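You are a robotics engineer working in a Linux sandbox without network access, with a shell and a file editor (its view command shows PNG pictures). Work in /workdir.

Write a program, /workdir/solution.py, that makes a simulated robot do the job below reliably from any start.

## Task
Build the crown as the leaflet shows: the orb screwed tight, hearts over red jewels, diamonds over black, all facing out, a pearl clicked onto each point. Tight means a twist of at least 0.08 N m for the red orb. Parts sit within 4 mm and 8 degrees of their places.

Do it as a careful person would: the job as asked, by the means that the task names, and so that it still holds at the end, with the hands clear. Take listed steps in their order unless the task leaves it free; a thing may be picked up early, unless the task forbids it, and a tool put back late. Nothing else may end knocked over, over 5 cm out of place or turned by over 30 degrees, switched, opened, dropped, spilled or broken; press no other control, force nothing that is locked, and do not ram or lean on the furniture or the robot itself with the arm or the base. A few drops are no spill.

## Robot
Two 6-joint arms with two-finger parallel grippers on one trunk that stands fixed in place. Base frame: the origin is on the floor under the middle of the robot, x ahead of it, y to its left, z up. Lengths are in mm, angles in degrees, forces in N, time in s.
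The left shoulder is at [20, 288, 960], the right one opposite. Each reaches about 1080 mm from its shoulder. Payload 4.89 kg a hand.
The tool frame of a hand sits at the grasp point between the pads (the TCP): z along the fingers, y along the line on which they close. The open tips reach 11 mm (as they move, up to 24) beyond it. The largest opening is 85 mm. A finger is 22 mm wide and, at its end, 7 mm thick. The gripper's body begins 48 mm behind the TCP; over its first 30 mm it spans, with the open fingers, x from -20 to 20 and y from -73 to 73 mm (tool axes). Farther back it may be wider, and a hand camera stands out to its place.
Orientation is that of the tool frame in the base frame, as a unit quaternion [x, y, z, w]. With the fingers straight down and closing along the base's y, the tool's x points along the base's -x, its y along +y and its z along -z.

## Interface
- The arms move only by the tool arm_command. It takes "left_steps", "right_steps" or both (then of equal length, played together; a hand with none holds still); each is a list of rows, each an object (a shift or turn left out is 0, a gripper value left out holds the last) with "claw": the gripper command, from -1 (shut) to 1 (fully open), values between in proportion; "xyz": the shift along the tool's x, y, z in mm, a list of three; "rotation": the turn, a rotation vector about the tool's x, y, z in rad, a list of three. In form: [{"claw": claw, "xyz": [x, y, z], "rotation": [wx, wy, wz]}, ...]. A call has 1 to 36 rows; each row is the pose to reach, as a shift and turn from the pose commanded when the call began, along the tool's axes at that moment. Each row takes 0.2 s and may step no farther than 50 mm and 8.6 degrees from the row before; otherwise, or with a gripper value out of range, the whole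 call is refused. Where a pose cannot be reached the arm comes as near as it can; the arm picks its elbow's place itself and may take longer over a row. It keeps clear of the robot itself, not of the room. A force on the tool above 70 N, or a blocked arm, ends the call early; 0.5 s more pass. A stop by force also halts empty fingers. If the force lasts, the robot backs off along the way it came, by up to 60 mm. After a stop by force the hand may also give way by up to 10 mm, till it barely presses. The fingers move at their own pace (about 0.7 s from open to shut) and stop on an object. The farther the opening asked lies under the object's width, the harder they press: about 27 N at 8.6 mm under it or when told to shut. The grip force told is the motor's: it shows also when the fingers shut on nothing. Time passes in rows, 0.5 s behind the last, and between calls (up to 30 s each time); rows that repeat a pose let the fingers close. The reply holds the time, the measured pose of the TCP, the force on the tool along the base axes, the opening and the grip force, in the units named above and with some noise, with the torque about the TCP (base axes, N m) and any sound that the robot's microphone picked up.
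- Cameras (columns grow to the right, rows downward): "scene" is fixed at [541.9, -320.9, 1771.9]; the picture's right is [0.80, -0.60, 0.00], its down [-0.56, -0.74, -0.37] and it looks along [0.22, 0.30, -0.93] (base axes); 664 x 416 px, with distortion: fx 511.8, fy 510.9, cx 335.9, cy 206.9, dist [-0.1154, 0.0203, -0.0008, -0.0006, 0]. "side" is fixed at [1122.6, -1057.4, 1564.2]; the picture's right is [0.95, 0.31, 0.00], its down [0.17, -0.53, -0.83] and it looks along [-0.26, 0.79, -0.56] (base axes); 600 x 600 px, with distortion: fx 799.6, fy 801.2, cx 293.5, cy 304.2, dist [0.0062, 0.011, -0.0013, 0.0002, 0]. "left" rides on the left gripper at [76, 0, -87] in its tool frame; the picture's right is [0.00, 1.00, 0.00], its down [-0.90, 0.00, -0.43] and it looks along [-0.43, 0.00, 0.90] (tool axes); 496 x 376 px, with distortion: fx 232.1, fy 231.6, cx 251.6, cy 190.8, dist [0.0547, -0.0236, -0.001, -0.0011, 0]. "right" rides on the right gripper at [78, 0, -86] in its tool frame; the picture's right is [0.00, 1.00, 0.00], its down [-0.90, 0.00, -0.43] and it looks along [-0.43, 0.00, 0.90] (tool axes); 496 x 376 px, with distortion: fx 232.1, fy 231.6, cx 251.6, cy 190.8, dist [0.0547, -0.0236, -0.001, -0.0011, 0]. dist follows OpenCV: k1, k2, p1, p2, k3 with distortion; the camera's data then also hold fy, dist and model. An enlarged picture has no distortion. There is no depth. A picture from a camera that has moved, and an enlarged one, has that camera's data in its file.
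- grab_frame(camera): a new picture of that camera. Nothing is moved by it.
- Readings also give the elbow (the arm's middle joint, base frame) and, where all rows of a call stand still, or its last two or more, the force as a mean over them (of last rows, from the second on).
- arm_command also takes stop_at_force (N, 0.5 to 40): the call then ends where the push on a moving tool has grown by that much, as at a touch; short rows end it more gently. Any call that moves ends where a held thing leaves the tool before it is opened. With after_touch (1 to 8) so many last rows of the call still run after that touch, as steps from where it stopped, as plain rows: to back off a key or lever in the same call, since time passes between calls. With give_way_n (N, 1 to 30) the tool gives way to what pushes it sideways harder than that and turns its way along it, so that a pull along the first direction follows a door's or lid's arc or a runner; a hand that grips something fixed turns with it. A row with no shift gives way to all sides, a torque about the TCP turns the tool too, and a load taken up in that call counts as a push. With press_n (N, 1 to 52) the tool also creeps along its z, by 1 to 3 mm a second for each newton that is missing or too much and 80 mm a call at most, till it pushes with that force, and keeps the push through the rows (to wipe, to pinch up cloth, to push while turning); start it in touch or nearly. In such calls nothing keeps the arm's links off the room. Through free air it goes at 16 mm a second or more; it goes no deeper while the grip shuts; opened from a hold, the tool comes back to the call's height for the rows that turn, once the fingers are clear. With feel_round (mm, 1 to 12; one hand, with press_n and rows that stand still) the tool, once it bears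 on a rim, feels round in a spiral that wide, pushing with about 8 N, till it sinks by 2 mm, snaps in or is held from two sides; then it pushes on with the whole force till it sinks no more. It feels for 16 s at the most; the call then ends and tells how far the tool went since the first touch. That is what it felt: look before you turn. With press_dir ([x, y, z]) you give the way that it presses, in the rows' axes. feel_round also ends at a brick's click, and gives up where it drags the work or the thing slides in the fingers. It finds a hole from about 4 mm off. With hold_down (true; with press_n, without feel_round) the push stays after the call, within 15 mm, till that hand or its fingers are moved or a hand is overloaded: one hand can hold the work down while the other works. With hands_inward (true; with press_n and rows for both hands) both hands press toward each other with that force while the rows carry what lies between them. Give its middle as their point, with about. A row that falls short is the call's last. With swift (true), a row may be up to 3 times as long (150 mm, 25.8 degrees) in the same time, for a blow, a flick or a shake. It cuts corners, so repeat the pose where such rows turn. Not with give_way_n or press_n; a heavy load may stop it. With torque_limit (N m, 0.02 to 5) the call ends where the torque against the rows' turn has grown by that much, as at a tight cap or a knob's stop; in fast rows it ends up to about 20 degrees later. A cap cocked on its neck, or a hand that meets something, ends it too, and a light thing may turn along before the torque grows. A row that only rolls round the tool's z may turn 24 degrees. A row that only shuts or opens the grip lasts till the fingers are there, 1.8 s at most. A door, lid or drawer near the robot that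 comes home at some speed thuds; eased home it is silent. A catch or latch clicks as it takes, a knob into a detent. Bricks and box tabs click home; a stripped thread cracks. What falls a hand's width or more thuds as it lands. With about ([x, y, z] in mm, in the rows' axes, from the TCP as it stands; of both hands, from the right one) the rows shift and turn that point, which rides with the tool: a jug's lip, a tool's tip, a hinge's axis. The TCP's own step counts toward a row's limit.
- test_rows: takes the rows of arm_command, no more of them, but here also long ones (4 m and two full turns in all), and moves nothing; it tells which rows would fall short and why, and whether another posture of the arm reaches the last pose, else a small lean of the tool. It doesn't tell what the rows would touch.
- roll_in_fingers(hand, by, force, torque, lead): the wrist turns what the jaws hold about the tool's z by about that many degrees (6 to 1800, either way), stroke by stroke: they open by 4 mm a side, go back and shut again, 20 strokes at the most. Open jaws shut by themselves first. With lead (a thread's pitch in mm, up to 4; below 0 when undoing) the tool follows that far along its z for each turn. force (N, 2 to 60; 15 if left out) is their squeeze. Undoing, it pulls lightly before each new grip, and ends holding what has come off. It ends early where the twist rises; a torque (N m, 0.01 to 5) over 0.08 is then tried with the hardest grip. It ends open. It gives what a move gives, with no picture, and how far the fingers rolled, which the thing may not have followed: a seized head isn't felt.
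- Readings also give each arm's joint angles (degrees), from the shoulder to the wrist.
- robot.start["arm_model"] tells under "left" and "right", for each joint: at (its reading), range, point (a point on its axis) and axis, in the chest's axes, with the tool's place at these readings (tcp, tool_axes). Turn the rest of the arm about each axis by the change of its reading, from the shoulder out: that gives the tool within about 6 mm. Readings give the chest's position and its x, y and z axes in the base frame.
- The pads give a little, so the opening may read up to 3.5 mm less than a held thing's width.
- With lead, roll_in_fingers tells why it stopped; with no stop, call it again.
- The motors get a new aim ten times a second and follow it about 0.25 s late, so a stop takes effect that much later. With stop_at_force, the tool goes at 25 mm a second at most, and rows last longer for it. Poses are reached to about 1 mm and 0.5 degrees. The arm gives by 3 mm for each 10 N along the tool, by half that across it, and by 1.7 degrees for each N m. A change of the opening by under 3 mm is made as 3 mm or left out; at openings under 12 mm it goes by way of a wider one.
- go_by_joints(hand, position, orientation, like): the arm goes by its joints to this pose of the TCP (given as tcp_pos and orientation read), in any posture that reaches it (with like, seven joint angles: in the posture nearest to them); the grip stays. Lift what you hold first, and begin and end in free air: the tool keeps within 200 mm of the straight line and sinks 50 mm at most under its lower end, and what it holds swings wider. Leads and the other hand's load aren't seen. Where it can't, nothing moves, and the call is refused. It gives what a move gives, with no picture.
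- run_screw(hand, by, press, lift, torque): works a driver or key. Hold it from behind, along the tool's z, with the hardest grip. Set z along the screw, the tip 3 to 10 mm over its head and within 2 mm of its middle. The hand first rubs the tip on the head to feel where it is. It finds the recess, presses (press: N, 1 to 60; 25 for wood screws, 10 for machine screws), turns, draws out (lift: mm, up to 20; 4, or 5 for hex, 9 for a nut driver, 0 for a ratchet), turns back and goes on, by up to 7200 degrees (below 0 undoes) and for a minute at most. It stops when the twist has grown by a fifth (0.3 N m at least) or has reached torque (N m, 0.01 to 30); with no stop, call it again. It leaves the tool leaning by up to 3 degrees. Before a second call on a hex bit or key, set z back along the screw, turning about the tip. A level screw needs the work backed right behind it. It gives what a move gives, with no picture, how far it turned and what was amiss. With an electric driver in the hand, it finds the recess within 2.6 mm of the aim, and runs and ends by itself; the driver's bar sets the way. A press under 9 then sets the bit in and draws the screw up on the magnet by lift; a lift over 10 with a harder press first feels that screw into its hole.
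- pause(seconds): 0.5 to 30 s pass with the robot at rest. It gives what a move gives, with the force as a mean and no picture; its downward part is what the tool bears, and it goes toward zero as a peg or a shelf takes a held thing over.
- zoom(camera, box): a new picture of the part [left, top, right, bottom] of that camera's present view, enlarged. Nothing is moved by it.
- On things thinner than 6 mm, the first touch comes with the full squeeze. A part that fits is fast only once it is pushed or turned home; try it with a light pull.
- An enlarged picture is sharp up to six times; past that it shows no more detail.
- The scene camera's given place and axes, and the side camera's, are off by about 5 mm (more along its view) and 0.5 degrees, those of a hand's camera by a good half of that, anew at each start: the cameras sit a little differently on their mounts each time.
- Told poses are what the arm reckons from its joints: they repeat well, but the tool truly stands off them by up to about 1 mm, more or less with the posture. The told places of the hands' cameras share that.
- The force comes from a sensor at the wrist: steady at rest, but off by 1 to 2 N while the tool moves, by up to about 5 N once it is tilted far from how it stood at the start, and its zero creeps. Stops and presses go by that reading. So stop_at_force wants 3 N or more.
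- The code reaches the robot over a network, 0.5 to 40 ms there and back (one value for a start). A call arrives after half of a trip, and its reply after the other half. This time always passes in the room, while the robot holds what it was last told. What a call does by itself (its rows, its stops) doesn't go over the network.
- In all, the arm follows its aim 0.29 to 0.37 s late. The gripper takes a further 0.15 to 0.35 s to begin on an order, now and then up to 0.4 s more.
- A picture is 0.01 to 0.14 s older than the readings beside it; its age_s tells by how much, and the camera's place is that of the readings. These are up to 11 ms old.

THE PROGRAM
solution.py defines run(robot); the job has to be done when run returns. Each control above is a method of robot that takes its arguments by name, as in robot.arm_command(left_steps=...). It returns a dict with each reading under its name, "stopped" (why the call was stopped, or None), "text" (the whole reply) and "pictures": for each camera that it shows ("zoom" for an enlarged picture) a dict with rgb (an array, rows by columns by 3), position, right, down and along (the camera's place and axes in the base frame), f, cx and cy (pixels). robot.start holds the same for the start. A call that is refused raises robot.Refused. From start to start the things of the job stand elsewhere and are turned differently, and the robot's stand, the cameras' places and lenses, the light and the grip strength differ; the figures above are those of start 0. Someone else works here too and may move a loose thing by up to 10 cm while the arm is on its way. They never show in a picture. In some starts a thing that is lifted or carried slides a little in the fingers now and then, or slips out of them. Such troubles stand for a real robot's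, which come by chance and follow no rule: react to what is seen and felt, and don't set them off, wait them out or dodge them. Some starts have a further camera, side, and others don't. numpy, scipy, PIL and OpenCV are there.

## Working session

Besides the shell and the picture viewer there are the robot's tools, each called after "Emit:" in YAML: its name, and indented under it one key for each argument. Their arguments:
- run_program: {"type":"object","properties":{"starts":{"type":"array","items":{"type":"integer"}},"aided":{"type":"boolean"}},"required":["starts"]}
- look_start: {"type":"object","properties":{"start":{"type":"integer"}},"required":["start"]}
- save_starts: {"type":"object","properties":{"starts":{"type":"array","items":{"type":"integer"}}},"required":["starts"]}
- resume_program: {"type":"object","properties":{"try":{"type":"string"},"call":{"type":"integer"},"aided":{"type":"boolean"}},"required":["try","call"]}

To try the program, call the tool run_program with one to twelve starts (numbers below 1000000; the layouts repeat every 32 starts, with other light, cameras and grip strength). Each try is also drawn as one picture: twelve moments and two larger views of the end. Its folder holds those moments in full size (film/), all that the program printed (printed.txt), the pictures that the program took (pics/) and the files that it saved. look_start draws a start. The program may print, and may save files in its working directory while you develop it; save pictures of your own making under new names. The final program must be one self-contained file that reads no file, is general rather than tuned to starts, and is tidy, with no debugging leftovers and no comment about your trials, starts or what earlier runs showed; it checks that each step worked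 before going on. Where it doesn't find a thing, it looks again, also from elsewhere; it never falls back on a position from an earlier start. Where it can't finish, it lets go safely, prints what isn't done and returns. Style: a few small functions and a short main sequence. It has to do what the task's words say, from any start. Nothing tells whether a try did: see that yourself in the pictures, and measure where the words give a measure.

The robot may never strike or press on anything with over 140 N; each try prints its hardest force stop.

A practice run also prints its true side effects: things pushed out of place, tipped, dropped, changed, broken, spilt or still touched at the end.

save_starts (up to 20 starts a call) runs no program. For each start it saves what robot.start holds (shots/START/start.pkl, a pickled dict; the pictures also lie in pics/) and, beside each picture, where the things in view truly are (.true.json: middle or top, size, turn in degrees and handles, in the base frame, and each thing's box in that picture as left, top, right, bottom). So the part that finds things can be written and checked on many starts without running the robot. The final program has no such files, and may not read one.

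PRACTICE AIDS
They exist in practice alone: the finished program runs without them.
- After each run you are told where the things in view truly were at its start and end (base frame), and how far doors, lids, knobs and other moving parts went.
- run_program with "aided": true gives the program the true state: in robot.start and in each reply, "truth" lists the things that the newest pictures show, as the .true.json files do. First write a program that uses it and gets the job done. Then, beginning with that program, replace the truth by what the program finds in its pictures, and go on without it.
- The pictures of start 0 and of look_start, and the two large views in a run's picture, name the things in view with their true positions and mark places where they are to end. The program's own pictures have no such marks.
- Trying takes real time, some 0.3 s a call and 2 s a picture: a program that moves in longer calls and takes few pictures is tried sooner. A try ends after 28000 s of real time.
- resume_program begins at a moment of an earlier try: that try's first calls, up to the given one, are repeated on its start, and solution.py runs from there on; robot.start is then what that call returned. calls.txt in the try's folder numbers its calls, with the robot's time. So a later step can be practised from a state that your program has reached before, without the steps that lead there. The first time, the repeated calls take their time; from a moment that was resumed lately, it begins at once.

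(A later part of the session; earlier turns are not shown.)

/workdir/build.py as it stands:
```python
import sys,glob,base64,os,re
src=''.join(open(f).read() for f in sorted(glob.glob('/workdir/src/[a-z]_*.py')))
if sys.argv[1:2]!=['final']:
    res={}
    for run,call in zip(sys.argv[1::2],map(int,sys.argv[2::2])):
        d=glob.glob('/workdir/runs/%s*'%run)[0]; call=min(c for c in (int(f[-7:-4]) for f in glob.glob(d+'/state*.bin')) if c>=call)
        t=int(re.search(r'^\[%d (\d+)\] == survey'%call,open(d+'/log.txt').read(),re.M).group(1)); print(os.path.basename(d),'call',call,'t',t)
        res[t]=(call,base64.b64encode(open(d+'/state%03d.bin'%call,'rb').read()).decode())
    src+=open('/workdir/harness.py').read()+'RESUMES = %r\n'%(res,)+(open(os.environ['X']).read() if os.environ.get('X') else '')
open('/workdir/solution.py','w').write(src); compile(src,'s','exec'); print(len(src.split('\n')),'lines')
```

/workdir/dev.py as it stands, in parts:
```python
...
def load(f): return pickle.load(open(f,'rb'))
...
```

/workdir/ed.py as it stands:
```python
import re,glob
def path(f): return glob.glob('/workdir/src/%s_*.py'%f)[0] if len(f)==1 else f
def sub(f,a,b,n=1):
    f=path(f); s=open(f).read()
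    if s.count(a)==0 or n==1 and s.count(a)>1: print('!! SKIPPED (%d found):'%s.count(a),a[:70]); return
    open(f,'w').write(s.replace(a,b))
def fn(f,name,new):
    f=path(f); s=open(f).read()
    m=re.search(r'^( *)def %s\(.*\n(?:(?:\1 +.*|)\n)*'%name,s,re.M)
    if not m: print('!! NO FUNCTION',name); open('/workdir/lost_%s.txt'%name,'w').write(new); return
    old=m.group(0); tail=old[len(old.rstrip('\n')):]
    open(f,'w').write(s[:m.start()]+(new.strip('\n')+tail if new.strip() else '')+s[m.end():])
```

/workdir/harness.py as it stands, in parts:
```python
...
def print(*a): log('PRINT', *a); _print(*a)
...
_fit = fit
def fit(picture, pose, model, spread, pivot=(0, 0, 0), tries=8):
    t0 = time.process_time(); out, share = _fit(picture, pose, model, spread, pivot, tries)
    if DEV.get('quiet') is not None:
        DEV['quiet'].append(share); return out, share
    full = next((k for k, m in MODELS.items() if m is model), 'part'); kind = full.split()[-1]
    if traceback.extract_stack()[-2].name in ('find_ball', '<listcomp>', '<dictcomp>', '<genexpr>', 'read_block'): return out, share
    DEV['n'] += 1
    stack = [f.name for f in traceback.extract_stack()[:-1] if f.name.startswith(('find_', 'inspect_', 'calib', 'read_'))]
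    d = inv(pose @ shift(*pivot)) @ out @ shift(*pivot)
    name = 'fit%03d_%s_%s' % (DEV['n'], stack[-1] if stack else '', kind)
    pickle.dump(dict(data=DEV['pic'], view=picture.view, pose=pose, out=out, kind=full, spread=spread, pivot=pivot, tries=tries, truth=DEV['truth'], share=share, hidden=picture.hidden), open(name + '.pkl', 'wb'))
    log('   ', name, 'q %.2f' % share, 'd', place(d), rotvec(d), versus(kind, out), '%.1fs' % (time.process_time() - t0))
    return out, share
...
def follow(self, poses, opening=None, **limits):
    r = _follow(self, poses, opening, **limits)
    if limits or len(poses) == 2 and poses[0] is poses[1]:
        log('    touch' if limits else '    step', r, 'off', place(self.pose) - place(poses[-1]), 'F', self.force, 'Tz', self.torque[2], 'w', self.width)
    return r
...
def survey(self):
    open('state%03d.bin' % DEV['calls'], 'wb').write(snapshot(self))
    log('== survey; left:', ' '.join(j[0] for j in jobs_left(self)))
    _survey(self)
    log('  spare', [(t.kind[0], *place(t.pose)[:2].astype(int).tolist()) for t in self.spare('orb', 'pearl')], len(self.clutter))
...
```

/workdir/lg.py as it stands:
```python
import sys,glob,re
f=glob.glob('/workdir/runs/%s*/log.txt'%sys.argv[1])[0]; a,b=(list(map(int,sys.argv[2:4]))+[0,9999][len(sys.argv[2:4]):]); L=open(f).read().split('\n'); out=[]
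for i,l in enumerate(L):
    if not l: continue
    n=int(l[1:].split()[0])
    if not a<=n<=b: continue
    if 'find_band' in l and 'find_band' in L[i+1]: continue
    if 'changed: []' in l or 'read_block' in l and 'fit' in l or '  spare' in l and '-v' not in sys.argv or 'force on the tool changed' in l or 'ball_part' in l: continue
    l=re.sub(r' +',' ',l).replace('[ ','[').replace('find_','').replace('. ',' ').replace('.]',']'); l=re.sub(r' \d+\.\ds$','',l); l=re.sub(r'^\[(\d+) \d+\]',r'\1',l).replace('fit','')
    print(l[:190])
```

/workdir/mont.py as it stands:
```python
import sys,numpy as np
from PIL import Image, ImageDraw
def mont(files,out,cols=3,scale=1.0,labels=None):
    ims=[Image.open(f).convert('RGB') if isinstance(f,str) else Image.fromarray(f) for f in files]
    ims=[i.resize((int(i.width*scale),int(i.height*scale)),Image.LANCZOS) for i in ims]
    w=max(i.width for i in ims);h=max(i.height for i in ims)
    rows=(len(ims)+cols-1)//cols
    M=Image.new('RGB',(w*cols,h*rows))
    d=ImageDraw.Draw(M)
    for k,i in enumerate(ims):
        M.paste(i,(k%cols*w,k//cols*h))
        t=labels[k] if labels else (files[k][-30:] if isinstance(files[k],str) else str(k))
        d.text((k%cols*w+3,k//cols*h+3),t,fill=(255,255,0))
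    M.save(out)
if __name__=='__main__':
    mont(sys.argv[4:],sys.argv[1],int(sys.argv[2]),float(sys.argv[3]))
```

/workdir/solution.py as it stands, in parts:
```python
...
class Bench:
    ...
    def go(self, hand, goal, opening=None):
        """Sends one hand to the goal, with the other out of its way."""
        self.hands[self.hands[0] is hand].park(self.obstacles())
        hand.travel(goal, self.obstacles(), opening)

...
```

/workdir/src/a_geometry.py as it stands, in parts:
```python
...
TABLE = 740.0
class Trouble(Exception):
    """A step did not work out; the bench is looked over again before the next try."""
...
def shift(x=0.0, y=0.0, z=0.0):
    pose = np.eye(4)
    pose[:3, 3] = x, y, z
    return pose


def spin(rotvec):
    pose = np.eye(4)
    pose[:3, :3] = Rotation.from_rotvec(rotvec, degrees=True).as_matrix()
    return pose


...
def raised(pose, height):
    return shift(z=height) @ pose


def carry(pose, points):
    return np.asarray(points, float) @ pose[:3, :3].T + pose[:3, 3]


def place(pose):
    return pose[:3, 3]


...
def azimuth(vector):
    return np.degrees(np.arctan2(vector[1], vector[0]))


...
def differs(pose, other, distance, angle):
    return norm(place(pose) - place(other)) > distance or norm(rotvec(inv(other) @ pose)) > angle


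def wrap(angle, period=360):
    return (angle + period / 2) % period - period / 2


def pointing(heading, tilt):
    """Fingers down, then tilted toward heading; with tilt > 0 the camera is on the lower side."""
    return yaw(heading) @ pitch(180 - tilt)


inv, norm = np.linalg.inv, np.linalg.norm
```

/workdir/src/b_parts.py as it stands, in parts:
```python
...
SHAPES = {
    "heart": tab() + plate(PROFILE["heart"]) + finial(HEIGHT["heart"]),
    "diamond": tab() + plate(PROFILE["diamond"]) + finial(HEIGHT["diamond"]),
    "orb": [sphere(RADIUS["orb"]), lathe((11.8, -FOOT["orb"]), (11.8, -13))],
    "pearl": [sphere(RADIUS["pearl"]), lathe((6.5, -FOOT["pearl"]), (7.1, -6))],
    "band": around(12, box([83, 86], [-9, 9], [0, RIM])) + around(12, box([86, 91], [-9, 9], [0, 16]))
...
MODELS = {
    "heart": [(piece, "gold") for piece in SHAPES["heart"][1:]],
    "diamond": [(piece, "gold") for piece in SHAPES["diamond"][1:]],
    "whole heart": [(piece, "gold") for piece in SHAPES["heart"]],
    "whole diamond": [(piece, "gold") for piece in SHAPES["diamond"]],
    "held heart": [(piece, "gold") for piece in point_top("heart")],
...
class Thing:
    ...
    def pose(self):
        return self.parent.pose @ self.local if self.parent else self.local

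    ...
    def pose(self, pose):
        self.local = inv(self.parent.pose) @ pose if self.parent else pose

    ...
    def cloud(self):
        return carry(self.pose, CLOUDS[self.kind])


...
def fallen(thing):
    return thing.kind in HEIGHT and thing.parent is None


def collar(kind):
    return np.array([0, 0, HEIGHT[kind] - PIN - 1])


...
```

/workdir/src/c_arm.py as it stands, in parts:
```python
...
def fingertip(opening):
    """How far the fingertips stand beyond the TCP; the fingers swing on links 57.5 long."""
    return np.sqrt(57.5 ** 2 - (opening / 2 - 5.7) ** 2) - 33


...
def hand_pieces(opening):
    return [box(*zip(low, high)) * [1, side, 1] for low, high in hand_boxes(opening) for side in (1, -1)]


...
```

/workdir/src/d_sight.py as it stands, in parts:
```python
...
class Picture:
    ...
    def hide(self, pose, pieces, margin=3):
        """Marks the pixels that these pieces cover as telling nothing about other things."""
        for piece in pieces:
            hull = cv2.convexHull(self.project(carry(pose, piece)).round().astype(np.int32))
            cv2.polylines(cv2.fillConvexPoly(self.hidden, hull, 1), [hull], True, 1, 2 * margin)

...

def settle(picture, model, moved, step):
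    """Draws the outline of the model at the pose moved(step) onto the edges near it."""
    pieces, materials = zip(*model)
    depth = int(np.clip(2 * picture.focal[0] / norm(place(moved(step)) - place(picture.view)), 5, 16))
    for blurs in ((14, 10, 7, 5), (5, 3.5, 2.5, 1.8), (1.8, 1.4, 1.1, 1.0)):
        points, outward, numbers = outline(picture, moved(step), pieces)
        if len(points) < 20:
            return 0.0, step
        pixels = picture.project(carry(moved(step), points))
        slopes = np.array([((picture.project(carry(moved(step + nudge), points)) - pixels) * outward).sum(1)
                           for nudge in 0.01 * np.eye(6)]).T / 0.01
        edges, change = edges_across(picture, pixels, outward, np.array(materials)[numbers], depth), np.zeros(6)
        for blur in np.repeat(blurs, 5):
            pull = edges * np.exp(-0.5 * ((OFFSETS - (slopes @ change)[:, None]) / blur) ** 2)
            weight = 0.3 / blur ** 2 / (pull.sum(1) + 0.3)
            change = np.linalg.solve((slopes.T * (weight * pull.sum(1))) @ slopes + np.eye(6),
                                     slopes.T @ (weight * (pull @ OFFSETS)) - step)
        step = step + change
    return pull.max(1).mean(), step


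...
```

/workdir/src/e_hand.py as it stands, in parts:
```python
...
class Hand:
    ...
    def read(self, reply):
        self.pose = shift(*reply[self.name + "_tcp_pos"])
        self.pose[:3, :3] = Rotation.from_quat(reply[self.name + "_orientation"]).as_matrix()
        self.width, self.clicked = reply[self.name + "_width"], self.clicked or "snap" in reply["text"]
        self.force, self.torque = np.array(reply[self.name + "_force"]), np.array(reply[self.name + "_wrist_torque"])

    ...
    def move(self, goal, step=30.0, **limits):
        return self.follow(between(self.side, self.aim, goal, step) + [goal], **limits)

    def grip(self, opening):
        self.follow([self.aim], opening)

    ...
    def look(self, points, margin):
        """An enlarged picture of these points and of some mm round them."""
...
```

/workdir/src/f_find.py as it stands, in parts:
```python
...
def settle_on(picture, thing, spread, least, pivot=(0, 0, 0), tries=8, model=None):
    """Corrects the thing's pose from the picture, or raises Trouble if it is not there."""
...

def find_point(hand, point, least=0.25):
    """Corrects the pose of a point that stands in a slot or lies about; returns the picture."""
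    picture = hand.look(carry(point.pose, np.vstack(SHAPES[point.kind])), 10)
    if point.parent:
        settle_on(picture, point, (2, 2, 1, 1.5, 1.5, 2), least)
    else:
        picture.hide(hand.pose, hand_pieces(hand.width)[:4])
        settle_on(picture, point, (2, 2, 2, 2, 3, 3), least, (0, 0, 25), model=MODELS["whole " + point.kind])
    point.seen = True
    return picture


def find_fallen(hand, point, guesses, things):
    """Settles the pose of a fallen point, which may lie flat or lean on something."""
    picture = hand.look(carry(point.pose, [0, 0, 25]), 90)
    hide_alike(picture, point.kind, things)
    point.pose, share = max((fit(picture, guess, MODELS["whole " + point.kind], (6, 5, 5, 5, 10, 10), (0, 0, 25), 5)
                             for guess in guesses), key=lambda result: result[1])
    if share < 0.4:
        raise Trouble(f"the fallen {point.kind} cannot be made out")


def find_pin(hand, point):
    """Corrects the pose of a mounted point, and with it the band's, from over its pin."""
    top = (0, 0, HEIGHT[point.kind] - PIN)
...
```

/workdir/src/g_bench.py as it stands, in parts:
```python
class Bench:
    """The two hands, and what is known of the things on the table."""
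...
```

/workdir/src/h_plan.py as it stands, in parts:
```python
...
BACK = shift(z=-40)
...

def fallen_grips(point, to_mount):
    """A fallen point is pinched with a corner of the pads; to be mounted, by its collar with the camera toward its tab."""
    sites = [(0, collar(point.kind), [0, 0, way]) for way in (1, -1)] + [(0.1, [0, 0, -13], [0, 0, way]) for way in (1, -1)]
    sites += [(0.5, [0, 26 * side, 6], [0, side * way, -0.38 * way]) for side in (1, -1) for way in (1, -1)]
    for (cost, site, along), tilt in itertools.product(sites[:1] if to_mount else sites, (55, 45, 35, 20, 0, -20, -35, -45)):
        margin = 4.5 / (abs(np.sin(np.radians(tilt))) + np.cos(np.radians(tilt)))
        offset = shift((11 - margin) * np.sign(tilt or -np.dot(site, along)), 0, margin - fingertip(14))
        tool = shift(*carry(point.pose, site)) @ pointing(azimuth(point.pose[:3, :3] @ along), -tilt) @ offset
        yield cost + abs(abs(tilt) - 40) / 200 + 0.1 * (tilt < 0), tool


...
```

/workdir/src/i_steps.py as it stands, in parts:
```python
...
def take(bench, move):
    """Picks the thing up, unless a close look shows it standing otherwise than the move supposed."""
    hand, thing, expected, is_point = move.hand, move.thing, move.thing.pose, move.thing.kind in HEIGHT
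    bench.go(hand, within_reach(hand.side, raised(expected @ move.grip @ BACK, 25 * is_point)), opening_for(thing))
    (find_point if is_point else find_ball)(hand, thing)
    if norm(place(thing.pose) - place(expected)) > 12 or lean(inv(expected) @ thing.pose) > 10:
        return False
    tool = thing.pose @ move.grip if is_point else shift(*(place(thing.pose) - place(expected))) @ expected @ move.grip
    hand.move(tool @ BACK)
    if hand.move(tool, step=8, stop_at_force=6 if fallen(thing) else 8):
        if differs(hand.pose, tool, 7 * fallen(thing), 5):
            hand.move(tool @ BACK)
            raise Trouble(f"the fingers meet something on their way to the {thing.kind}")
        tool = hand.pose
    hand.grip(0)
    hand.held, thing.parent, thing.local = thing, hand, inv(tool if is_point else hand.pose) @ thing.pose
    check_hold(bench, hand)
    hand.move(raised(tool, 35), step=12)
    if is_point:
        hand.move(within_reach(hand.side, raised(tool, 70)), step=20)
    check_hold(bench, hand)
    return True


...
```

```bash
cd /workdir && python3 lg.py 026_start140 | grep -v "== survey\|block\|-> \[('\|spot_stray\|-> \[(arr" | head -64 | cut -c1-175; echo; python3 lg.py 023_start127 | grep -v "== survey\|block\|-> \[('\|spot_stray\|-> \[(arr\|-> \[\]" | head -60 | cut -c1-175
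```

```text
174 003_fallen_heart q 0.81 err [2.3 0.9 -4 ] dyaw 100.2 lean 91.7/91
174 turn_crown 
174 rearrange 
174 take -0.21 right heart at [949.9 -81.3 743.9] tilt 45 roll -152 -> [700 -30 743] tilt 47 roll -5
177 004_point_heart q 0.63 d [3.5 -2 -2.5] [0.4 0.4 -0.3] err [-0.4 0.2 -0.2] dyaw 98.0 lean 91.2/91
179 touch False off [-0.3 -0 0 ] F [-0.8 0.9 -0.3] Tz -0.09 w 24.1
181 ! ['stopped in row 6 (right hand): the held thing left the tool; the commanded pose is now the measured one']
181 PRINT Trouble: the right hand was stopped: stopped in row 6 (right hand): the held thing left the tool; the commanded pose is now the measured one
197 007_fallen_heart q 0.80 err [2.3 1.1 -3 ] dyaw 99.7 lean 91.5/91
197 turn_crown 
197 rearrange 
197 take -0.21 right heart at [950.9 -82.1 743.9] tilt 45 roll -152 -> [700 -30 743] tilt 47 roll -5
200 008_point_heart q 0.62 d [3.2 -2.2 -2.5] [0.2 0.3 0.1] err [-0.7 0.6 0.7] dyaw 97.8 lean 91.2/91
202 touch False off [-0 -0.2 -0.3] F [-0.8 1 0.2] Tz -0.11 w 24.1
205 -> (True, 10.7)
205 lay_down 
209 touch True off [0.2 -0.1 4 ] F [-1 0.7 3 ] Tz 0.07 w 10.7
214 changed: [('heart point', [668, -30, 744], 90, 88)]
217 009_fallen_heart q 0.84 err [-0.5 -0.4 0.3] dyaw -9.8 lean 87.7/88
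217 take 0.09 right heart at [699.7 -30.4 742.9] tilt 35 roll 155 -> [726 18.3 786.9] tilt 53 roll 33
221 010_point_heart q 0.82 d [0.5 1.1 -0.6] [0.4 0.5 0 ] err [0.1 0.6 0.8] dyaw -8.1 lean 87.2/88
223 touch False off [0 0 0.3] F [-0.4 0.3 -0.4] Tz 0.0 w 24.1
226 -> (True, 10.7)
226 put_on heart [726 18.3 786.9]
228 ! ['stopped in row 10 (right hand): the held thing left the tool; the commanded pose is now the measured one']
228 PRINT Trouble: the right hand was stopped: stopped in row 10 (right hand): the held thing left the tool; the commanded pose is now the measured one
233 changed: [('heart point', [701, -2, 744], 31, 88)]
244 013_fallen_heart q 0.74 err [-1.1 -0.3 3 ] dyaw 8.1 lean 85.8/88
244 turn_crown 
244 rearrange 
244 take -0.41 right heart at [716.5 -29.8 744.6] tilt 45 roll 31 -> [698.2 -100.3 743 ] tilt 44 roll 93
247 014_point_heart q 0.71 d [-3.2 1.6 -1 ] [-0.3 -2.2 -0.4] err [0.7 -0.1 -0.6] dyaw 5.8 lean 88.0/88
249 touch False off [0.4 -0.6 2 ] F [-1.7 -1 4.8] Tz -0.08 w 23.5
250 ! ['stopped in row 1 (right hand): the held thing left the tool; the commanded pose is now the measured one']
250 PRINT Trouble: the right hand was stopped: stopped in row 1 (right hand): the held thing left the tool; the commanded pose is now the measured one
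255 changed: [('heart point', [731, 153, 818], -152, 0), ('heart point', [710, -4, 744], 33, 88)]
266 017_fallen_heart q 0.71 err [0.3 -0 -0.8] dyaw 27.8 lean 86.8/88
266 turn_crown 
266 rearrange 
266 take -0.49 right heart at [727.5 -31.3 741.4] tilt 35 roll 35 -> [698.2 -100.3 743 ] tilt 36 roll 89
269 018_point_heart q 0.77 d [-0.7 2.2 1.7] [0.5 -1.3 -1.6] err [1.2 2.6 -1.7] dyaw 2.7 lean 88.1/88
271 touch True off [-1.4 -2 3 ] F [-0.5 0.8 1.4] Tz -0.05 w 24.4
272 PRINT Trouble: the heart is not in the fingers
277 changed: [('heart point', [714, -4, 744], 35, 88)]
288 021_fallen_heart q 0.73 err [-1.5 1.2 4.7] dyaw 5.2 lean 85.0/88
288 turn_crown 
288 rearrange 
288 take -0.49 right heart at [730.7 -29.3 745.9] tilt 55 roll -148 -> [698.2 -100.3 743 ] tilt 54 roll -82
291 022_point_heart q 0.62 d [-7.2 2.6 -1.4] [-0 -2.5 -2.1] err [1 2 -2.9] dyaw -32.0 lean 87.5/88
293 touch True off [-4.5 -5.6 5.7] F [0.4 0.9 0.3] Tz 0.0 w 23.5
294 PRINT Trouble: the fingers meet something on their way to the heart
310 025_fallen_heart q 0.75 err [-1.1 0.9 3.4] dyaw 17.2 lean 86.6/88
310 turn_crown 
310 rearrange 
310 take -0.49 right heart at [731.1 -29.6 745.5] tilt 55 roll -148 -> [698.2 -100.3 743 ] tilt 55 roll -81
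313 026_point_heart q 0.62 d [-6.1 2.5 -0.7] [0.1 -0.9 -2.5] err [1.1 2 -2.9] dyaw -28.6 lean 87.4/88
315 touch True off [-3.5 -4.1 5.3] F [-0.2 1.4 1.1] Tz -0.09 w 24.4
316 PRINT Trouble: the fingers meet something on their way to the heart
332 029_fallen_heart q 0.74 err [-1.1 0.8 4 ] dyaw 6.4 lean 85.3/88
332 turn_crown 
332 rearrange 
332 take -0.49 right heart at [731.1 -29.7 745.4] tilt 55 roll -148 -> [698.2 -100.3 743 ] tilt 54 roll -81
335 030_point_heart q 0.61 d [-5.3 1.8 -1.1] [-0 -1.5 -0.7] err [0.8 1.3 -1.5] dyaw -3.1 lean 86.9/88
337 touch True off [-1.8 -2.1 3.3] F [-1.2 0.9 2.6] Tz -0.04 w 24.1

294 003_fallen_diamond q 0.76 err [3.4 -1.6 -5.5] dyaw -60.0 lean 89.5/87
294 turn_crown 
294 rearrange 
294 make_room 
303 006_band_band q 0.56 d [0.2 0.3 -0.5] [0.2 -0.1 2.7] err [-0.9 1.6 0.4] dyaw 1.4 lean 0.9/0
306 changed: [('crown band', [841, 103, 776], -133, 0), ('heart point', [786, 156, 818], -133, 0), ('amond point', [768, 81, 807], -73, 0), ('heart point', [823, 28, 818], -14
309 007_fallen_diamond q 0.73 err [6.4 -2.8 -9.3] dyaw -65.8 lean 89.3/87
309 turn_crown 
309 rearrange 
309 take -0.29 right diamond at [982.5 -6 734.5] tilt 35 roll -8 -> [698.2 0.3 743 ] tilt 36 roll -3
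314 008_point_diamond q 0.58 d [8 3.9 6.4] [-0.7 2.5 1.6] err [-0.3 -0 -1.3] dyaw 1.1 lean 86.8/87
316 touch True off [-1.1 0.2 2.3] F [0.3 -0.5 2.2] Tz 0.08 w 24.0
319 -> (True, 16.0)
319 lay_down 
322 touch False off [0 0.4 0.2] F [0.4 -1.1 2.7] Tz 0.14 w 16.0
327 changed: [('amond point', [679, -7, 744], 111, 87)]
330 009_fallen_diamond q 0.75 err [-0.9 0.2 1.1] dyaw 18.4 lean 85.1/87
330 turn_crown 
342 012_band_band q 0.56 d [-0.1 0.2 -0.2] [0.2 0.1 0 ] err [-0.8 1.2 0.4] dyaw -2.2 lean 0.9/0
345 changed: [('crown band', [841, 104, 776], 164, 0), ('heart point', [863, 177, 818], 164, 0), ('amond point', [788, 159, 807], -136, 0), ('heart point', [767, 86, 818], -76
348 013_fallen_diamond q 0.76 err [-0.8 -0.3 -0.4] dyaw 5.4 lean 86.8/87
348 take 0.04 left diamond at [698.1 0.1 742.4] tilt 55 roll -134 -> [816.4 33.1 786.5] tilt 31 roll 101
354 014_point_diamond q 0.68 d [-1.1 0.2 -1.6] [0.1 -0 -0 ] err [0.5 0.4 -1.6] dyaw 5.4 lean 86.8/87
356 touch False off [-0.7 -0.2 0.4] F [0.1 0.4 0.3] Tz -0.09 w 24.0
359 -> (True, 10.8)
359 put_on diamond [816.4 33.1 786.5]
363 015_hanging_point_diamond q 0.70 d [2.1 0.4 0.9] [0.5 -4.3 -0.4] err [0.2 1.4 0.3] dyaw 0.4 lean 4.9/2 
364 016_band_band q 0.59 d [-0.8 0.9 0.2] [-0 0 1.9] err [0.5 0.1 0.7] dyaw -0.3 lean 0.0/0
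364 -> False
364 turn_crown 
376 019_band_band q 0.62 d [0.1 -0 0.1] [-0 -0 0.1] err [-0.9 -0.3 -0.1] dyaw 0.3 lean 0.1/0
379 changed: [('crown band', [842, 103, 776], 149, 0), ('heart point', [881, 169, 818], 149, 0), ('amond point', [804, 170, 807], -151, 0), ('heart point', [765, 104, 818], -9
379 put_on diamond [802.3 37.3 785.5]
382 020_hanging_point_diamond q 0.68 d [-0.1 -0.2 -0.3] [-0.1 -1.8 0.2] err [0.9 1.9 1.1] dyaw 0.5 lean 2.1/4 
383 021_band_band q 0.56 d [-0.5 -0.6 0.5] [-0.1 -0 -0.1] err [-0.5 0.2 1 ] dyaw 0.3 lean 0.1/0
385 touch True off [0.5 -1.4 16 ] F [-0.3 -1.5 2 ] Tz -0.02 w 10.8
386 ! ['stopped in row 2 (left hand): it sank and bears again, or is held from two sides; the commanded pose is now the measured one']
386 FEEL dz -6.9 F [0.1 -1 1.8] w 10.8
387 -> False
387 put_on diamond [802.6 37.9 786.4]
389 022_hanging_point_diamond q 0.64 d [9.2 -0.3 -0.6] [-0.2 -6.7 -0 ] err [0.2 1.2 -0.4] dyaw 0.5 lean 6.6/6 SLIDE
390 023_band_band q 0.08 d [0.5 1.9 0.1] [-0 0 -2.6] err [18 28.3 0.6] dyaw -2.3 lean 0.0/0
390 PRINT Trouble: the band is not where it was expected
395 changed: [('crown band', [823, 73, 776], 149, 0), ('heart point', [862, 138, 818], 150, 0), ('amond point', [785, 139, 807], -151, 0), ('heart point', [746, 73, 818], -91,
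398 025_band_band q 0.59 d [0 0 0] [-0 -0 -0.1] err [-0.6 -0.6 -0.3] dyaw 0.3 lean 0.1/0
398 put_on diamond [783.6 7.1 785.3]
403 026_hanging_point_diamond q 0.64 d [0.3 -0.2 -0.1] [-0.2 -0 0.2] err [0.3 0.5 -0.8] dyaw 0.5 lean 0.2/1 
404 027_band_band q 0.40 d [0.9 1.9 -1.2] [-0.4 0.1 0.1] err [-1.6 -2.4 -0.7] dyaw 0.4 lean 0.4/0
406 touch True off [0.1 -0.6 12.8] F [-0.7 0.4 2.9] Tz -0.07 w 10.8
407 FEEL dz -4.4 F [-1.7 1.2 8.4] w 10.8
408 -> False
408 put_on diamond [782.7 5.1 784.2]
410 028_hanging_point_diamond q 0.68 d [2.7 -1.6 2.7] [-1.9 -1.4 3.2] err [-0.3 0.9 0.3] dyaw 0.4 lean 2.5/2 
411 029_band_band q 0.36 d [-0.3 0.6 -0.8] [-0.4 0.2 0.2] err [-1.2 -1.7 -0.3] dyaw -0.4 lean 0.4/0
413 touch True off [0.1 -0.5 17.6] F [-0.5 -0.8 1.7] Tz -0.08 w 10.8
414 FEEL dz -8.5 F [1.5 -0.1 8.5] w 10.4
415 -> False
415 put_on diamond [783.4 4.7 784.7]
417 030_hanging_point_diamond q 0.63 d [0.9 1.4 1 ] [1.5 -0.4 12 ] err [-0.5 0.3 -0.3] dyaw -0.2 lean 1.3/1 SLIDE
418 031_band_band q 0.53 d [-1 -2.5 -0.1] [0.1 -0.1 0.2] err [-0 0 0.4] dyaw -0.2 lean 0.2/0
```

```bash
cd /workdir && export OMP_NUM_THREADS=1; python3 vf.py 023_start127 20 21 27 26 29 31
```

```text
(no output)
```

View /workdir/v/a.png

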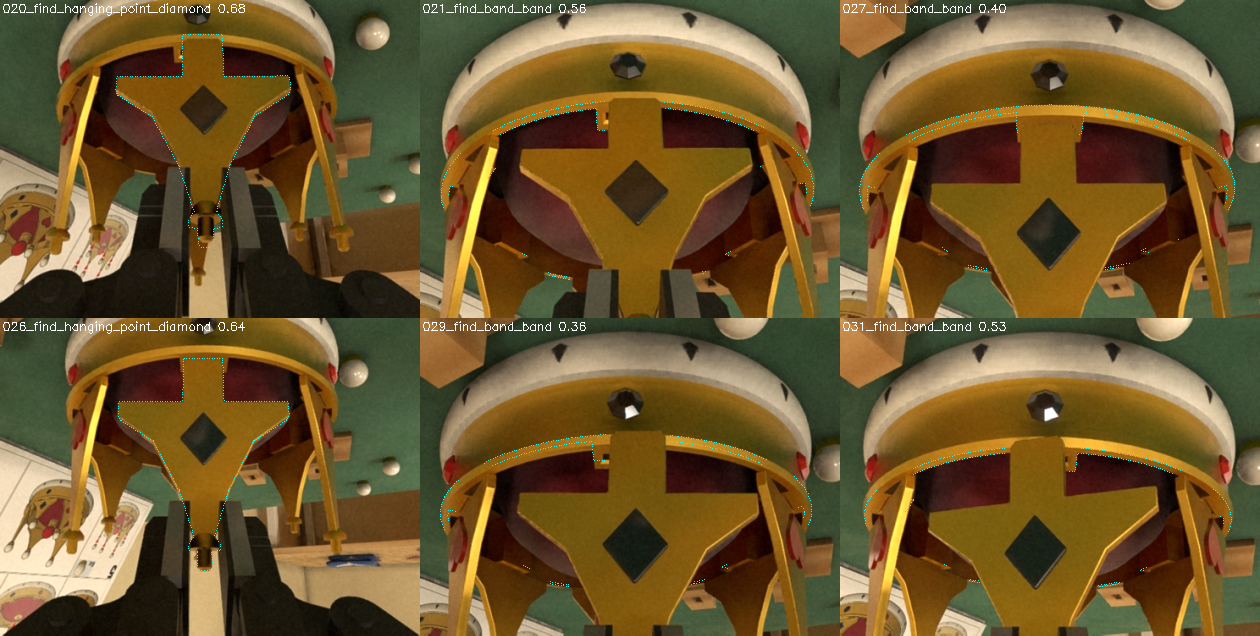

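```bash
cd /workdir && export OMP_NUM_THREADS=1; cat > e10.py <<'EOF'
from ed import *
fn('h','fallen_grips','''
def fallen_grips(point, to_mount):
    """A fallen point is pinched with a corner of the pads: by collar or tab, or to be mounted by the collar, tab to camera."""
    holds = list(itertools.product((collar(point.kind), (0, 0, -13)), (1, -1)))
    for (site, way), tilt in itertools.product(holds[:1] if to_mount else holds, (55, 45, 35, 20, 0, -20, -35, -45)):
        margin = 5 / (abs(np.sin(np.radians(tilt))) + np.cos(np.radians(tilt)))
        offset = shift((11 - margin) * np.sign(tilt or -way * site[2]), 0, margin - fingertip(14))
        tool = shift(*carry(point.pose, site)) @ pointing(azimuth(way * point.pose[:3, 2]), -tilt) @ offset
        yield 0.2 * (site[2] > 0) + abs(abs(tilt) - 35) / 200 + 0.1 * (tilt < 0), tool
''')
fn('f','find_point','''
def find_point(hand, point, least=0.25):
    """Corrects the pose of a point that stands in a slot or lies about; returns the picture."""
    picture = hand.look(carry(point.pose, np.vstack(SHAPES[point.kind])), 10)
    if fallen(point):
        picture.hide(hand.pose, hand_pieces(hand.width)[:4])
        settle_on(picture, point, (2, 2, 2, 2, 3, 3), least, (0, 0, 25), model=MODELS["whole " + point.kind])
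        put_on_table(picture, point)
    else:
        settle_on(picture, point, (2, 2, 1, 1.5, 1.5, 2), least)
    point.seen = True
    return picture
''')
sub('f','''def find_point(hand''','''def put_on_table(picture, point):
    """A picture tells distance poorly, so a point that seems to lie about on the table is moved along the line of sight onto it."""
    height, sight = point.cloud()[:, 2].min() - TABLE, carry(point.pose, [0, 0, 25]) - place(picture.view)
    if height < 4:
        point.pose = shift(*(-sight * height / sight[2])) @ point.pose


def find_point(hand''')
sub('f','''cannot be made out")


def find_pin''','''cannot be made out")
    put_on_table(picture, point)


def find_pin''')
sub('i','''    hand.move(tool @ BACK)
    if hand.move(tool, step=8, stop_at_force=6 if fallen(thing) else 8):
        if differs(hand.pose, tool, 7 * fallen(thing), 5):
            hand.move(tool @ BACK)
            raise Trouble(f"the fingers meet something on their way to the {thing.kind}")
        tool = hand.pose
''','''    if fallen(thing):
        hand.move(raised(tool, 12))
        hand.move(raised(tool, -3), step=3, stop_at_force=5)
        blocked, tool = hand.pose[2, 3] > tool[2, 3] + 5.5, hand.pose
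    else:
        hand.move(tool @ BACK)
        blocked = hand.move(tool, step=8, stop_at_force=8)
    if blocked:
        hand.move(tool @ BACK)
        raise Trouble(f"the fingers meet something on their way to the {thing.kind}")
''')
EOF
python3 e10.py; cat > x1.py <<'EOF'
def _run(robot):
    b = Bench(robot); b.survey(); t = [t for t in b.things if fallen(t)][0]; hand = b.hands[1]
    for tilt, offs in ((45, (-7, -5, -3, -1, 1, 3, 5, 7)), (35, (-5, -3, -1, 1, 3))):
      for off in offs:
        def tool_now():
            g = dict(zip((55, 45, 35, 20, 0, -20, -35, -45), [x for _, x in fallen_grips(t, True)]))[tilt]
            return shift(*(off * t.pose[:3, 2])) @ g
        b.go(hand, raised(tool_now() @ BACK, 25), 24); find_point(hand, t); tool = tool_now()
        hand.move(raised(tool, 12)); hand.move(raised(tool, -3), step=3, stop_at_force=5); z = hand.pose[2, 3] - tool[2, 3]
        hand.grip(0); w = hand.width; ok = 'held'
        try:
            hand.move(raised(hand.pose, 6), step=3); hand.follow([hand.aim] * 10); w2 = hand.width; hand.move(raised(hand.pose, -6), step=3)
        except Trouble: ok = 'lost'; w2 = hand.width
        print('tilt', tilt, 'off', off, 'stop %.1f' % z, 'width', w, w2, ok, 'collar z %.1f' % (carry(t.pose, collar(t.kind))[2] - TABLE))
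        hand.grip(24); hand.move(raised(hand.pose, 20))
EOF
X=x1.py python3 build.py 026_start140 210
```

```text
026_start140 call 211 t 558
1670 lines
```

```bash
cd /workdir && sed -n '1p;209,213p' runs/026_start140/calls.txt; wc -l runs/026_start140/calls.txt
```

```text
1 3.3 s arm_command
209 554.6 s arm_command
210 555.9 s arm_command
211 557.7 s arm_command
212 562.7 s arm_command
213 564.4 s arm_command
463 runs/026_start140/calls.txt
```

Emit:
resume_program:
  try: "026_start140"
  call: 211
  aided: true

```text
start 140: the program crashed; ended at 564 s after 3 calls; force stops 0; side effects: crown point on the floor; picture: runs/027_start140/film.png
truly, at the start (base frame, mm): crown band middle [763.0, 83.0, 776.0], turned -3.0 degrees; tall heart point middle [712.0, 276.0, 799.0], turned -99.0 degrees; short diamond point middle [758.0, -102.0, 788.0], turned -94.0 degrees; tall heart point middle [850.0, 255.0, 799.0], turned -99.0 degrees; short diamond point middle [781.0, 266.0, 788.0], turned -99.0 degrees; tall heart point middle [897.0, -111.0, 799.0], turned -94.0 degrees; short diamond point middle [827.0, -106.0, 788.0], turned -94.0 degrees; pearl middle [755.0, 429.0, 750.0], turned -76.0 degrees; pearl middle [905.0, -200.0, 750.0], turned -44.0 degrees; pearl middle [956.0, 179.0, 750.0], turned 65.0 degrees; pearl middle [853.0, -336.0, 750.0], turned 84.0 degrees; pearl middle [679.0, 394.0, 750.0], turned -19.0 degrees; pearl middle [841.0, -206.0, 750.0], turned -67.0 degrees; red orb middle [932.0, 88.0, 754.0], turned 19.0 degrees; slotted block middle [781.0, 266.0, 753.0], turned -99.0 degrees; slotted block middle [827.0, -106.0, 753.0], turned -94.0 degrees
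truly, at the end (base frame, mm): crown band middle [764.0, 83.0, 776.0], turned -32.0 degrees; tall heart point middle [728.0, 150.0, 818.0], turned -152.0 degrees; short diamond point middle [758.0, -102.0, 788.0], turned -93.0 degrees; tall heart point middle [841.0, 81.0, 818.0], turned 89.0 degrees; short diamond point middle [781.0, 266.0, 788.0], turned -99.0 degrees; tall heart point middle [487.0, -788.0, 4.0], turned -84.0 degrees; short diamond point middle [827.0, -106.0, 788.0], turned -93.0 degrees; pearl middle [755.0, 429.0, 750.0], turned -76.0 degrees; pearl middle [905.0, -200.0, 750.0], turned -44.0 degrees; pearl middle [956.0, 179.0, 750.0], turned 65.0 degrees; pearl middle [853.0, -336.0, 750.0], turned 84.0 degrees; pearl middle [679.0, 394.0, 750.0], turned -19.0 degrees; pearl middle [841.0, -206.0, 750.0], turned -67.0 degrees; red orb middle [764.0, 83.0, 823.0], turned 155.0 degrees
Traceback (most recent call last):
  File "solution.py", line 1652, in run
    _run(robot)
    ~~~~^^^^^^^
  File "solution.py", line 1656, in _run
    b = Bench(robot); b.survey(); t = [t for t in b.things if fallen(t)][0]; hand = b.hands[1]
                                      ~~~~~~~~~~~~~~~~~~~~~~~~~~~~~~~~~~^^^
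IndexError: list index out of range
```

```bash
cd /workdir && export OMP_NUM_THREADS=1; python3 lg.py 022_start133 120 150 | grep "FORCED\|take\|changed" | cut -c1-150; sed -i 's/hand = b.hands\[1\]/hand = max(b.hands, key=lambda h: rating(h, list(fallen_grips(t, True))[1][1], 24, b.obstacles(t)))/' x1.py; c=$(grep -m1 FORCED runs/022_start133/log.txt | sed 's/^\[\([0-9]*\).*/\1/'); X=x1.py python3 build.py 022_start133 $c
```

```text
121 changed: [('heart point', [745, 10, 818], -162, 0)]
121 take 0.28 left heart at [675.6 136.1 767 ] tilt 30 roll -14 -> [844.5 -77.4 786 ] tilt 30 roll 95
132 FORCED DROP heart [674.5 136.7 945.4]
136 changed: [('heart point', [550, 222, 744], -64, 89)]
146 take 0.31 left heart at [578.6 236 742.8] tilt 45 roll -136 -> [719.7 -119.2 785.9] tilt 43 roll 93
022_start133 call 134 t 337
1670 lines
```

Emit:
resume_program:
  try: "022_start133"
  call: 134
  aided: true

```text
start 133: the program crashed; ended at 486 s after 83 calls; force stops 0; side effects: none; picture: runs/028_start133/film.png
truly, at the start (base frame, mm): crown band middle [769.0, -62.0, 776.0], turned -33.0 degrees; tall heart point middle [599.0, 19.0, 799.0], turned -33.0 degrees; short diamond point middle [881.0, -228.0, 788.0], turned -44.0 degrees; tall heart point middle [675.0, 136.0, 799.0], turned -33.0 degrees; short diamond point middle [637.0, 77.0, 788.0], turned -33.0 degrees; tall heart point middle [979.0, -128.0, 799.0], turned -44.0 degrees; short diamond point middle [930.0, -178.0, 788.0], turned -44.0 degrees; pearl middle [372.0, 47.0, 750.0], turned 140.0 degrees; pearl middle [547.0, -215.0, 750.0], turned 135.0 degrees; pearl middle [546.0, 127.0, 750.0], turned 69.0 degrees; pearl middle [803.0, -238.0, 750.0], turned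 -26.0 degrees; pearl middle [468.0, -22.0, 750.0], turned 170.0 degrees; pearl middle [1068.0, -321.0, 750.0], turned 30.0 degrees; red orb middle [558.0, -94.0, 754.0], turned 175.0 degrees; slotted block middle [637.0, 77.0, 753.0], turned -33.0 degrees; leaflet middle [920.0, 178.0, 873.0], turned -47.0 degrees
truly, at the end (base frame, mm): crown band middle [770.0, -63.0, 776.0], turned -41.0 degrees; tall heart point middle [745.0, 10.0, 818.0], turned -162.0 degrees; short diamond point middle [881.0, -228.0, 788.0], turned -44.0 degrees; tall heart point middle [587.0, 239.0, 744.0], turned -66.0 degrees; short diamond point middle [637.0, 78.0, 788.0], turned -33.0 degrees; tall heart point middle [979.0, -128.0, 799.0], turned -44.0 degrees; short diamond point middle [930.0, -178.0, 788.0], turned -44.0 degrees; pearl middle [372.0, 47.0, 750.0], turned 140.0 degrees; pearl middle [547.0, -215.0, 750.0], turned 135.0 degrees; pearl middle [546.0, 127.0, 750.0], turned 69.0 degrees; pearl middle [803.0, -238.0, 750.0], turned -26.0 degrees; pearl middle [468.0, -22.0, 750.0], turned 170.0 degrees; pearl middle [1068.0, -321.0, 750.0], turned 30.0 degrees; red orb middle [770.0, -63.0, 823.0], turned -163.0 degrees; slotted block middle [637.0, 78.0, 753.0], turned -33.0 degrees; leaflet middle [920.0, 178.0, 873.0], turned -47.0 degrees
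tilt 45 off -7 stop -0.8 width 10.9 10.9 held collar z 5.5
tilt 45 off -5 stop -0.7 width 10.9 10.9 held collar z 5.5
tilt 45 off -3 stop -0.6 width 10.9 10.9 held collar z 5.5
tilt 45 off -1 stop -1.1 width 10.9 10.9 held collar z 5.5
tilt 45 off 1 stop -0.9 width 10.9 10.9 held collar z 5.5
tilt 45 off 3 stop -0.7 width 10.9 10.9 held collar z 5.5
tilt 45 off 5 stop -0.9 width 9.9 0.0 lost collar z 5.5
Traceback (most recent call last):
  File "solution.py", line 1652, in run
    _run(robot)
    ~~~~^^^^^^^
  File "solution.py", line 1662, in _run
    b.go(hand, raised(tool_now() @ BACK, 25), 24); find_point(hand, t); tool = tool_now()
                                                   ~~~~~~~~~~^^^^^^^^^
  File "solution.py", line 789, in find_point
    settle_on(picture, point, (2, 2, 2, 2, 3, 3), least, (0, 0, 25), model=MODELS["whole " + point.kind])
    ~~~~~~~~~^^^^^^^^^^^^^^^^^^^^^^^^^^^^^^^^^^^^^^^^^^^^^^^^^^^^^^^^^^^^^^^^^^^^^^^^^^^^^^^^^^^^^^^^^^^^
  File "solution.py", line 698, in settle_on
    raise Trouble(f"the {thing.kind} is not where it was expected")
<run_path>.Trouble: the heart is not where it was expected
```

```bash
cd /workdir && export OMP_NUM_THREADS=1; cat > t1.py <<'EOF'
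from vf import *
import dev,inspect
src=''.join(open(f).read() for f in sorted(glob.glob('/workdir/src/d_*.py')))
s=src[src.index('def settle('):src.index('def fit(')].replace('def settle(picture, model, moved, step):','def settle2(picture, model, moved, step, first):').replace('(1.8, 1.4, 1.1, 1.0)):','(1.8, 1.4, 1.1, 1.0))[first:]:')
exec(s)
def fit2(picture,pose,model,spread,pivot,starts):
    def moved(step): return pose @ shift(*(pivot + step[:3] * spread[:3])) @ spin(step[3:] * spread[3:]) @ inv(shift(*pivot))
    share,step=max((settle2(picture,model,moved,st,f) for st,f in starts),key=lambda r:r[0]-0.002*r[1]@r[1]); return moved(step),share
def err(d,pose):
    t=[t for t in d['truth'] if t['name']=='crown band'][0]; return carry(pose,[0,0,36.5])-t['centre'], wrap(azimuth(pose[:3,0])-t['yaw']-30,120)
R=np.r_[np.zeros((1,6)),np.random.default_rng(0).normal(size=(20,6))]
n=0;t0=time.time()
for f in sorted(glob.glob('runs/02[2-6]*/fit*_find_band_band.pkl')):
    d=load(f)
    if d['spread'][0]>3 or d['share']>0.62: continue
    p=Picture(d['data']); p.view=d['view']; p.hidden=d['hidden']; n+=1
    a,sa=fit2(p,d['pose'],MODELS['band'],d['spread'],d['pivot'],[(r,0) for r in R[:4]]+[(r,1) for r in R[:8]*.6])
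    e0,e1=err(d,d['out']),err(d,a)
    if norm(e0[0]-e1[0])>.5 or abs(e0[1]-e1[1])>.5 or norm(e0[0][:2])>1.8 or abs(e0[1])>1.5: print(f[5:25],'%.2f'%d['share'],e0[0].round(1),'%.1f'%e0[1],'-> %.2f'%sa,e1[0].round(1),'%.1f'%e1[1])
print(n,time.time()-t0)
EOF
python3 t1.py
```

```text
022_start127/fit049_ 0.53 [-0.5  1.2 -0.9] -2.3 -> 0.53 [-0.5  1.1 -1. ] -2.6
022_start135/fit051_ 0.37 [-0.  -3.3  0.8] -0.7 -> 0.52 [0.  0.3 0.8] -0.4
023_start127/fit006_ 0.56 [-0.9  1.6  0.4] 1.4 -> 0.56 [-0.9  1.6  0.4] 1.4
023_start127/fit012_ 0.56 [-0.8  1.2  0.4] -2.2 -> 0.58 [-0.8  1.2  0.5] 0.8
023_start127/fit023_ 0.08 [18.  28.3  0.6] -2.3 -> 0.08 [18.  28.3  0.6] -2.3
023_start127/fit027_ 0.40 [-1.6 -2.4 -0.7] 0.4 -> 0.50 [-0.2 -0.1  0.5] 0.5
023_start127/fit029_ 0.36 [-1.2 -1.7 -0.3] -0.4 -> 0.36 [-1.2 -1.7 -0.3] -0.4
023_start127/fit033_ 0.36 [-2.1 -2.2 -0.4] 0.3 -> 0.50 [-0.1  0.3  0.7] -0.2
023_start127/fit035_ 0.37 [-1.6 -2.4 -0.2] 0.1 -> 0.37 [-1.6 -2.4 -0.2] 0.2
026_start140/fit044_ 0.56 [0.1 2.1 1.4] 1.6 -> 0.66 [1.7 0.7 1.3] 0.2
23 15.724789381027222
```

```bash
cd /workdir && export OMP_NUM_THREADS=1; sed -i 's/\[(r,0) for r in R\[:4\]\]+\[(r,1) for r in R\[:8\]\*.6\]/eval(sys.argv[1])/' t1.py; python3 t1.py '[(r,i%2) for i,r in enumerate(np.repeat(R[:10],2,0))]' > m0.txt & python3 t1.py '[(r,0) for r in R[:4]]+[(r,2) for r in R[:16]]' > m1.txt; wait; cat m0.txt m1.txt
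```

```text
022_start127/fit049_ 0.53 [-0.5  1.2 -0.9] -2.3 -> 0.60 [ 0.8 -0.1  0.6] -0.3
022_start135/fit051_ 0.37 [-0.  -3.3  0.8] -0.7 -> 0.51 [0.  0.3 0.8] -0.4
023_start127/fit006_ 0.56 [-0.9  1.6  0.4] 1.4 -> 0.58 [0.5 0.2 0.5] -0.4
023_start127/fit012_ 0.56 [-0.8  1.2  0.4] -2.2 -> 0.59 [-0.8  1.2  0.5] 0.8
023_start127/fit023_ 0.08 [18.  28.3  0.6] -2.3 -> 0.08 [17.9 28.4  0.6] -2.2
023_start127/fit027_ 0.40 [-1.6 -2.4 -0.7] 0.4 -> 0.50 [-0.2 -0.1  0.5] 0.5
023_start127/fit029_ 0.36 [-1.2 -1.7 -0.3] -0.4 -> 0.51 [0.2 0.7 0.9] -0.6
023_start127/fit033_ 0.36 [-2.1 -2.2 -0.4] 0.3 -> 0.50 [-0.1  0.3  0.7] -0.2
023_start127/fit035_ 0.37 [-1.6 -2.4 -0.2] 0.1 -> 0.37 [-1.6 -2.4 -0.2] 0.2
026_start140/fit044_ 0.56 [0.1 2.1 1.4] 1.6 -> 0.56 [0.1 2.  1.4] 1.6
23 29.66248893737793
022_start127/fit049_ 0.53 [-0.5  1.2 -0.9] -2.3 -> 0.62 [ 0.8 -0.1  0.5] -0.3
022_start135/fit051_ 0.37 [-0.  -3.3  0.8] -0.7 -> 0.52 [0.  0.2 0.8] -0.4
022_start135/fit055_ 0.61 [ 0.1 -0.1 -1. ] 0.0 -> 0.62 [ 0.1 -0.2  0.9] -0.0
023_start127/fit006_ 0.56 [-0.9  1.6  0.4] 1.4 -> 0.59 [0.5 0.2 0.5] -0.4
023_start127/fit012_ 0.56 [-0.8  1.2  0.4] -2.2 -> 0.56 [-0.8  1.2  0.4] -2.2
023_start127/fit023_ 0.08 [18.  28.3  0.6] -2.3 -> 0.08 [18.  28.3  0.6] -2.3
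023_start127/fit027_ 0.40 [-1.6 -2.4 -0.7] 0.4 -> 0.49 [-0.2 -0.   0.4] 0.5
023_start127/fit029_ 0.36 [-1.2 -1.7 -0.3] -0.4 -> 0.49 [0.3 0.8 0.8] -0.6
023_start127/fit033_ 0.36 [-2.1 -2.2 -0.4] 0.3 -> 0.49 [-0.1  0.3  0.7] -0.2
023_start127/fit035_ 0.37 [-1.6 -2.4 -0.2] 0.1 -> 0.49 [0.3 0.2 0.9] -0.3
026_start140/fit044_ 0.56 [0.1 2.1 1.4] 1.6 -> 0.62 [1.7 0.7 1.3] 0.3
23 16.888173818588257
```

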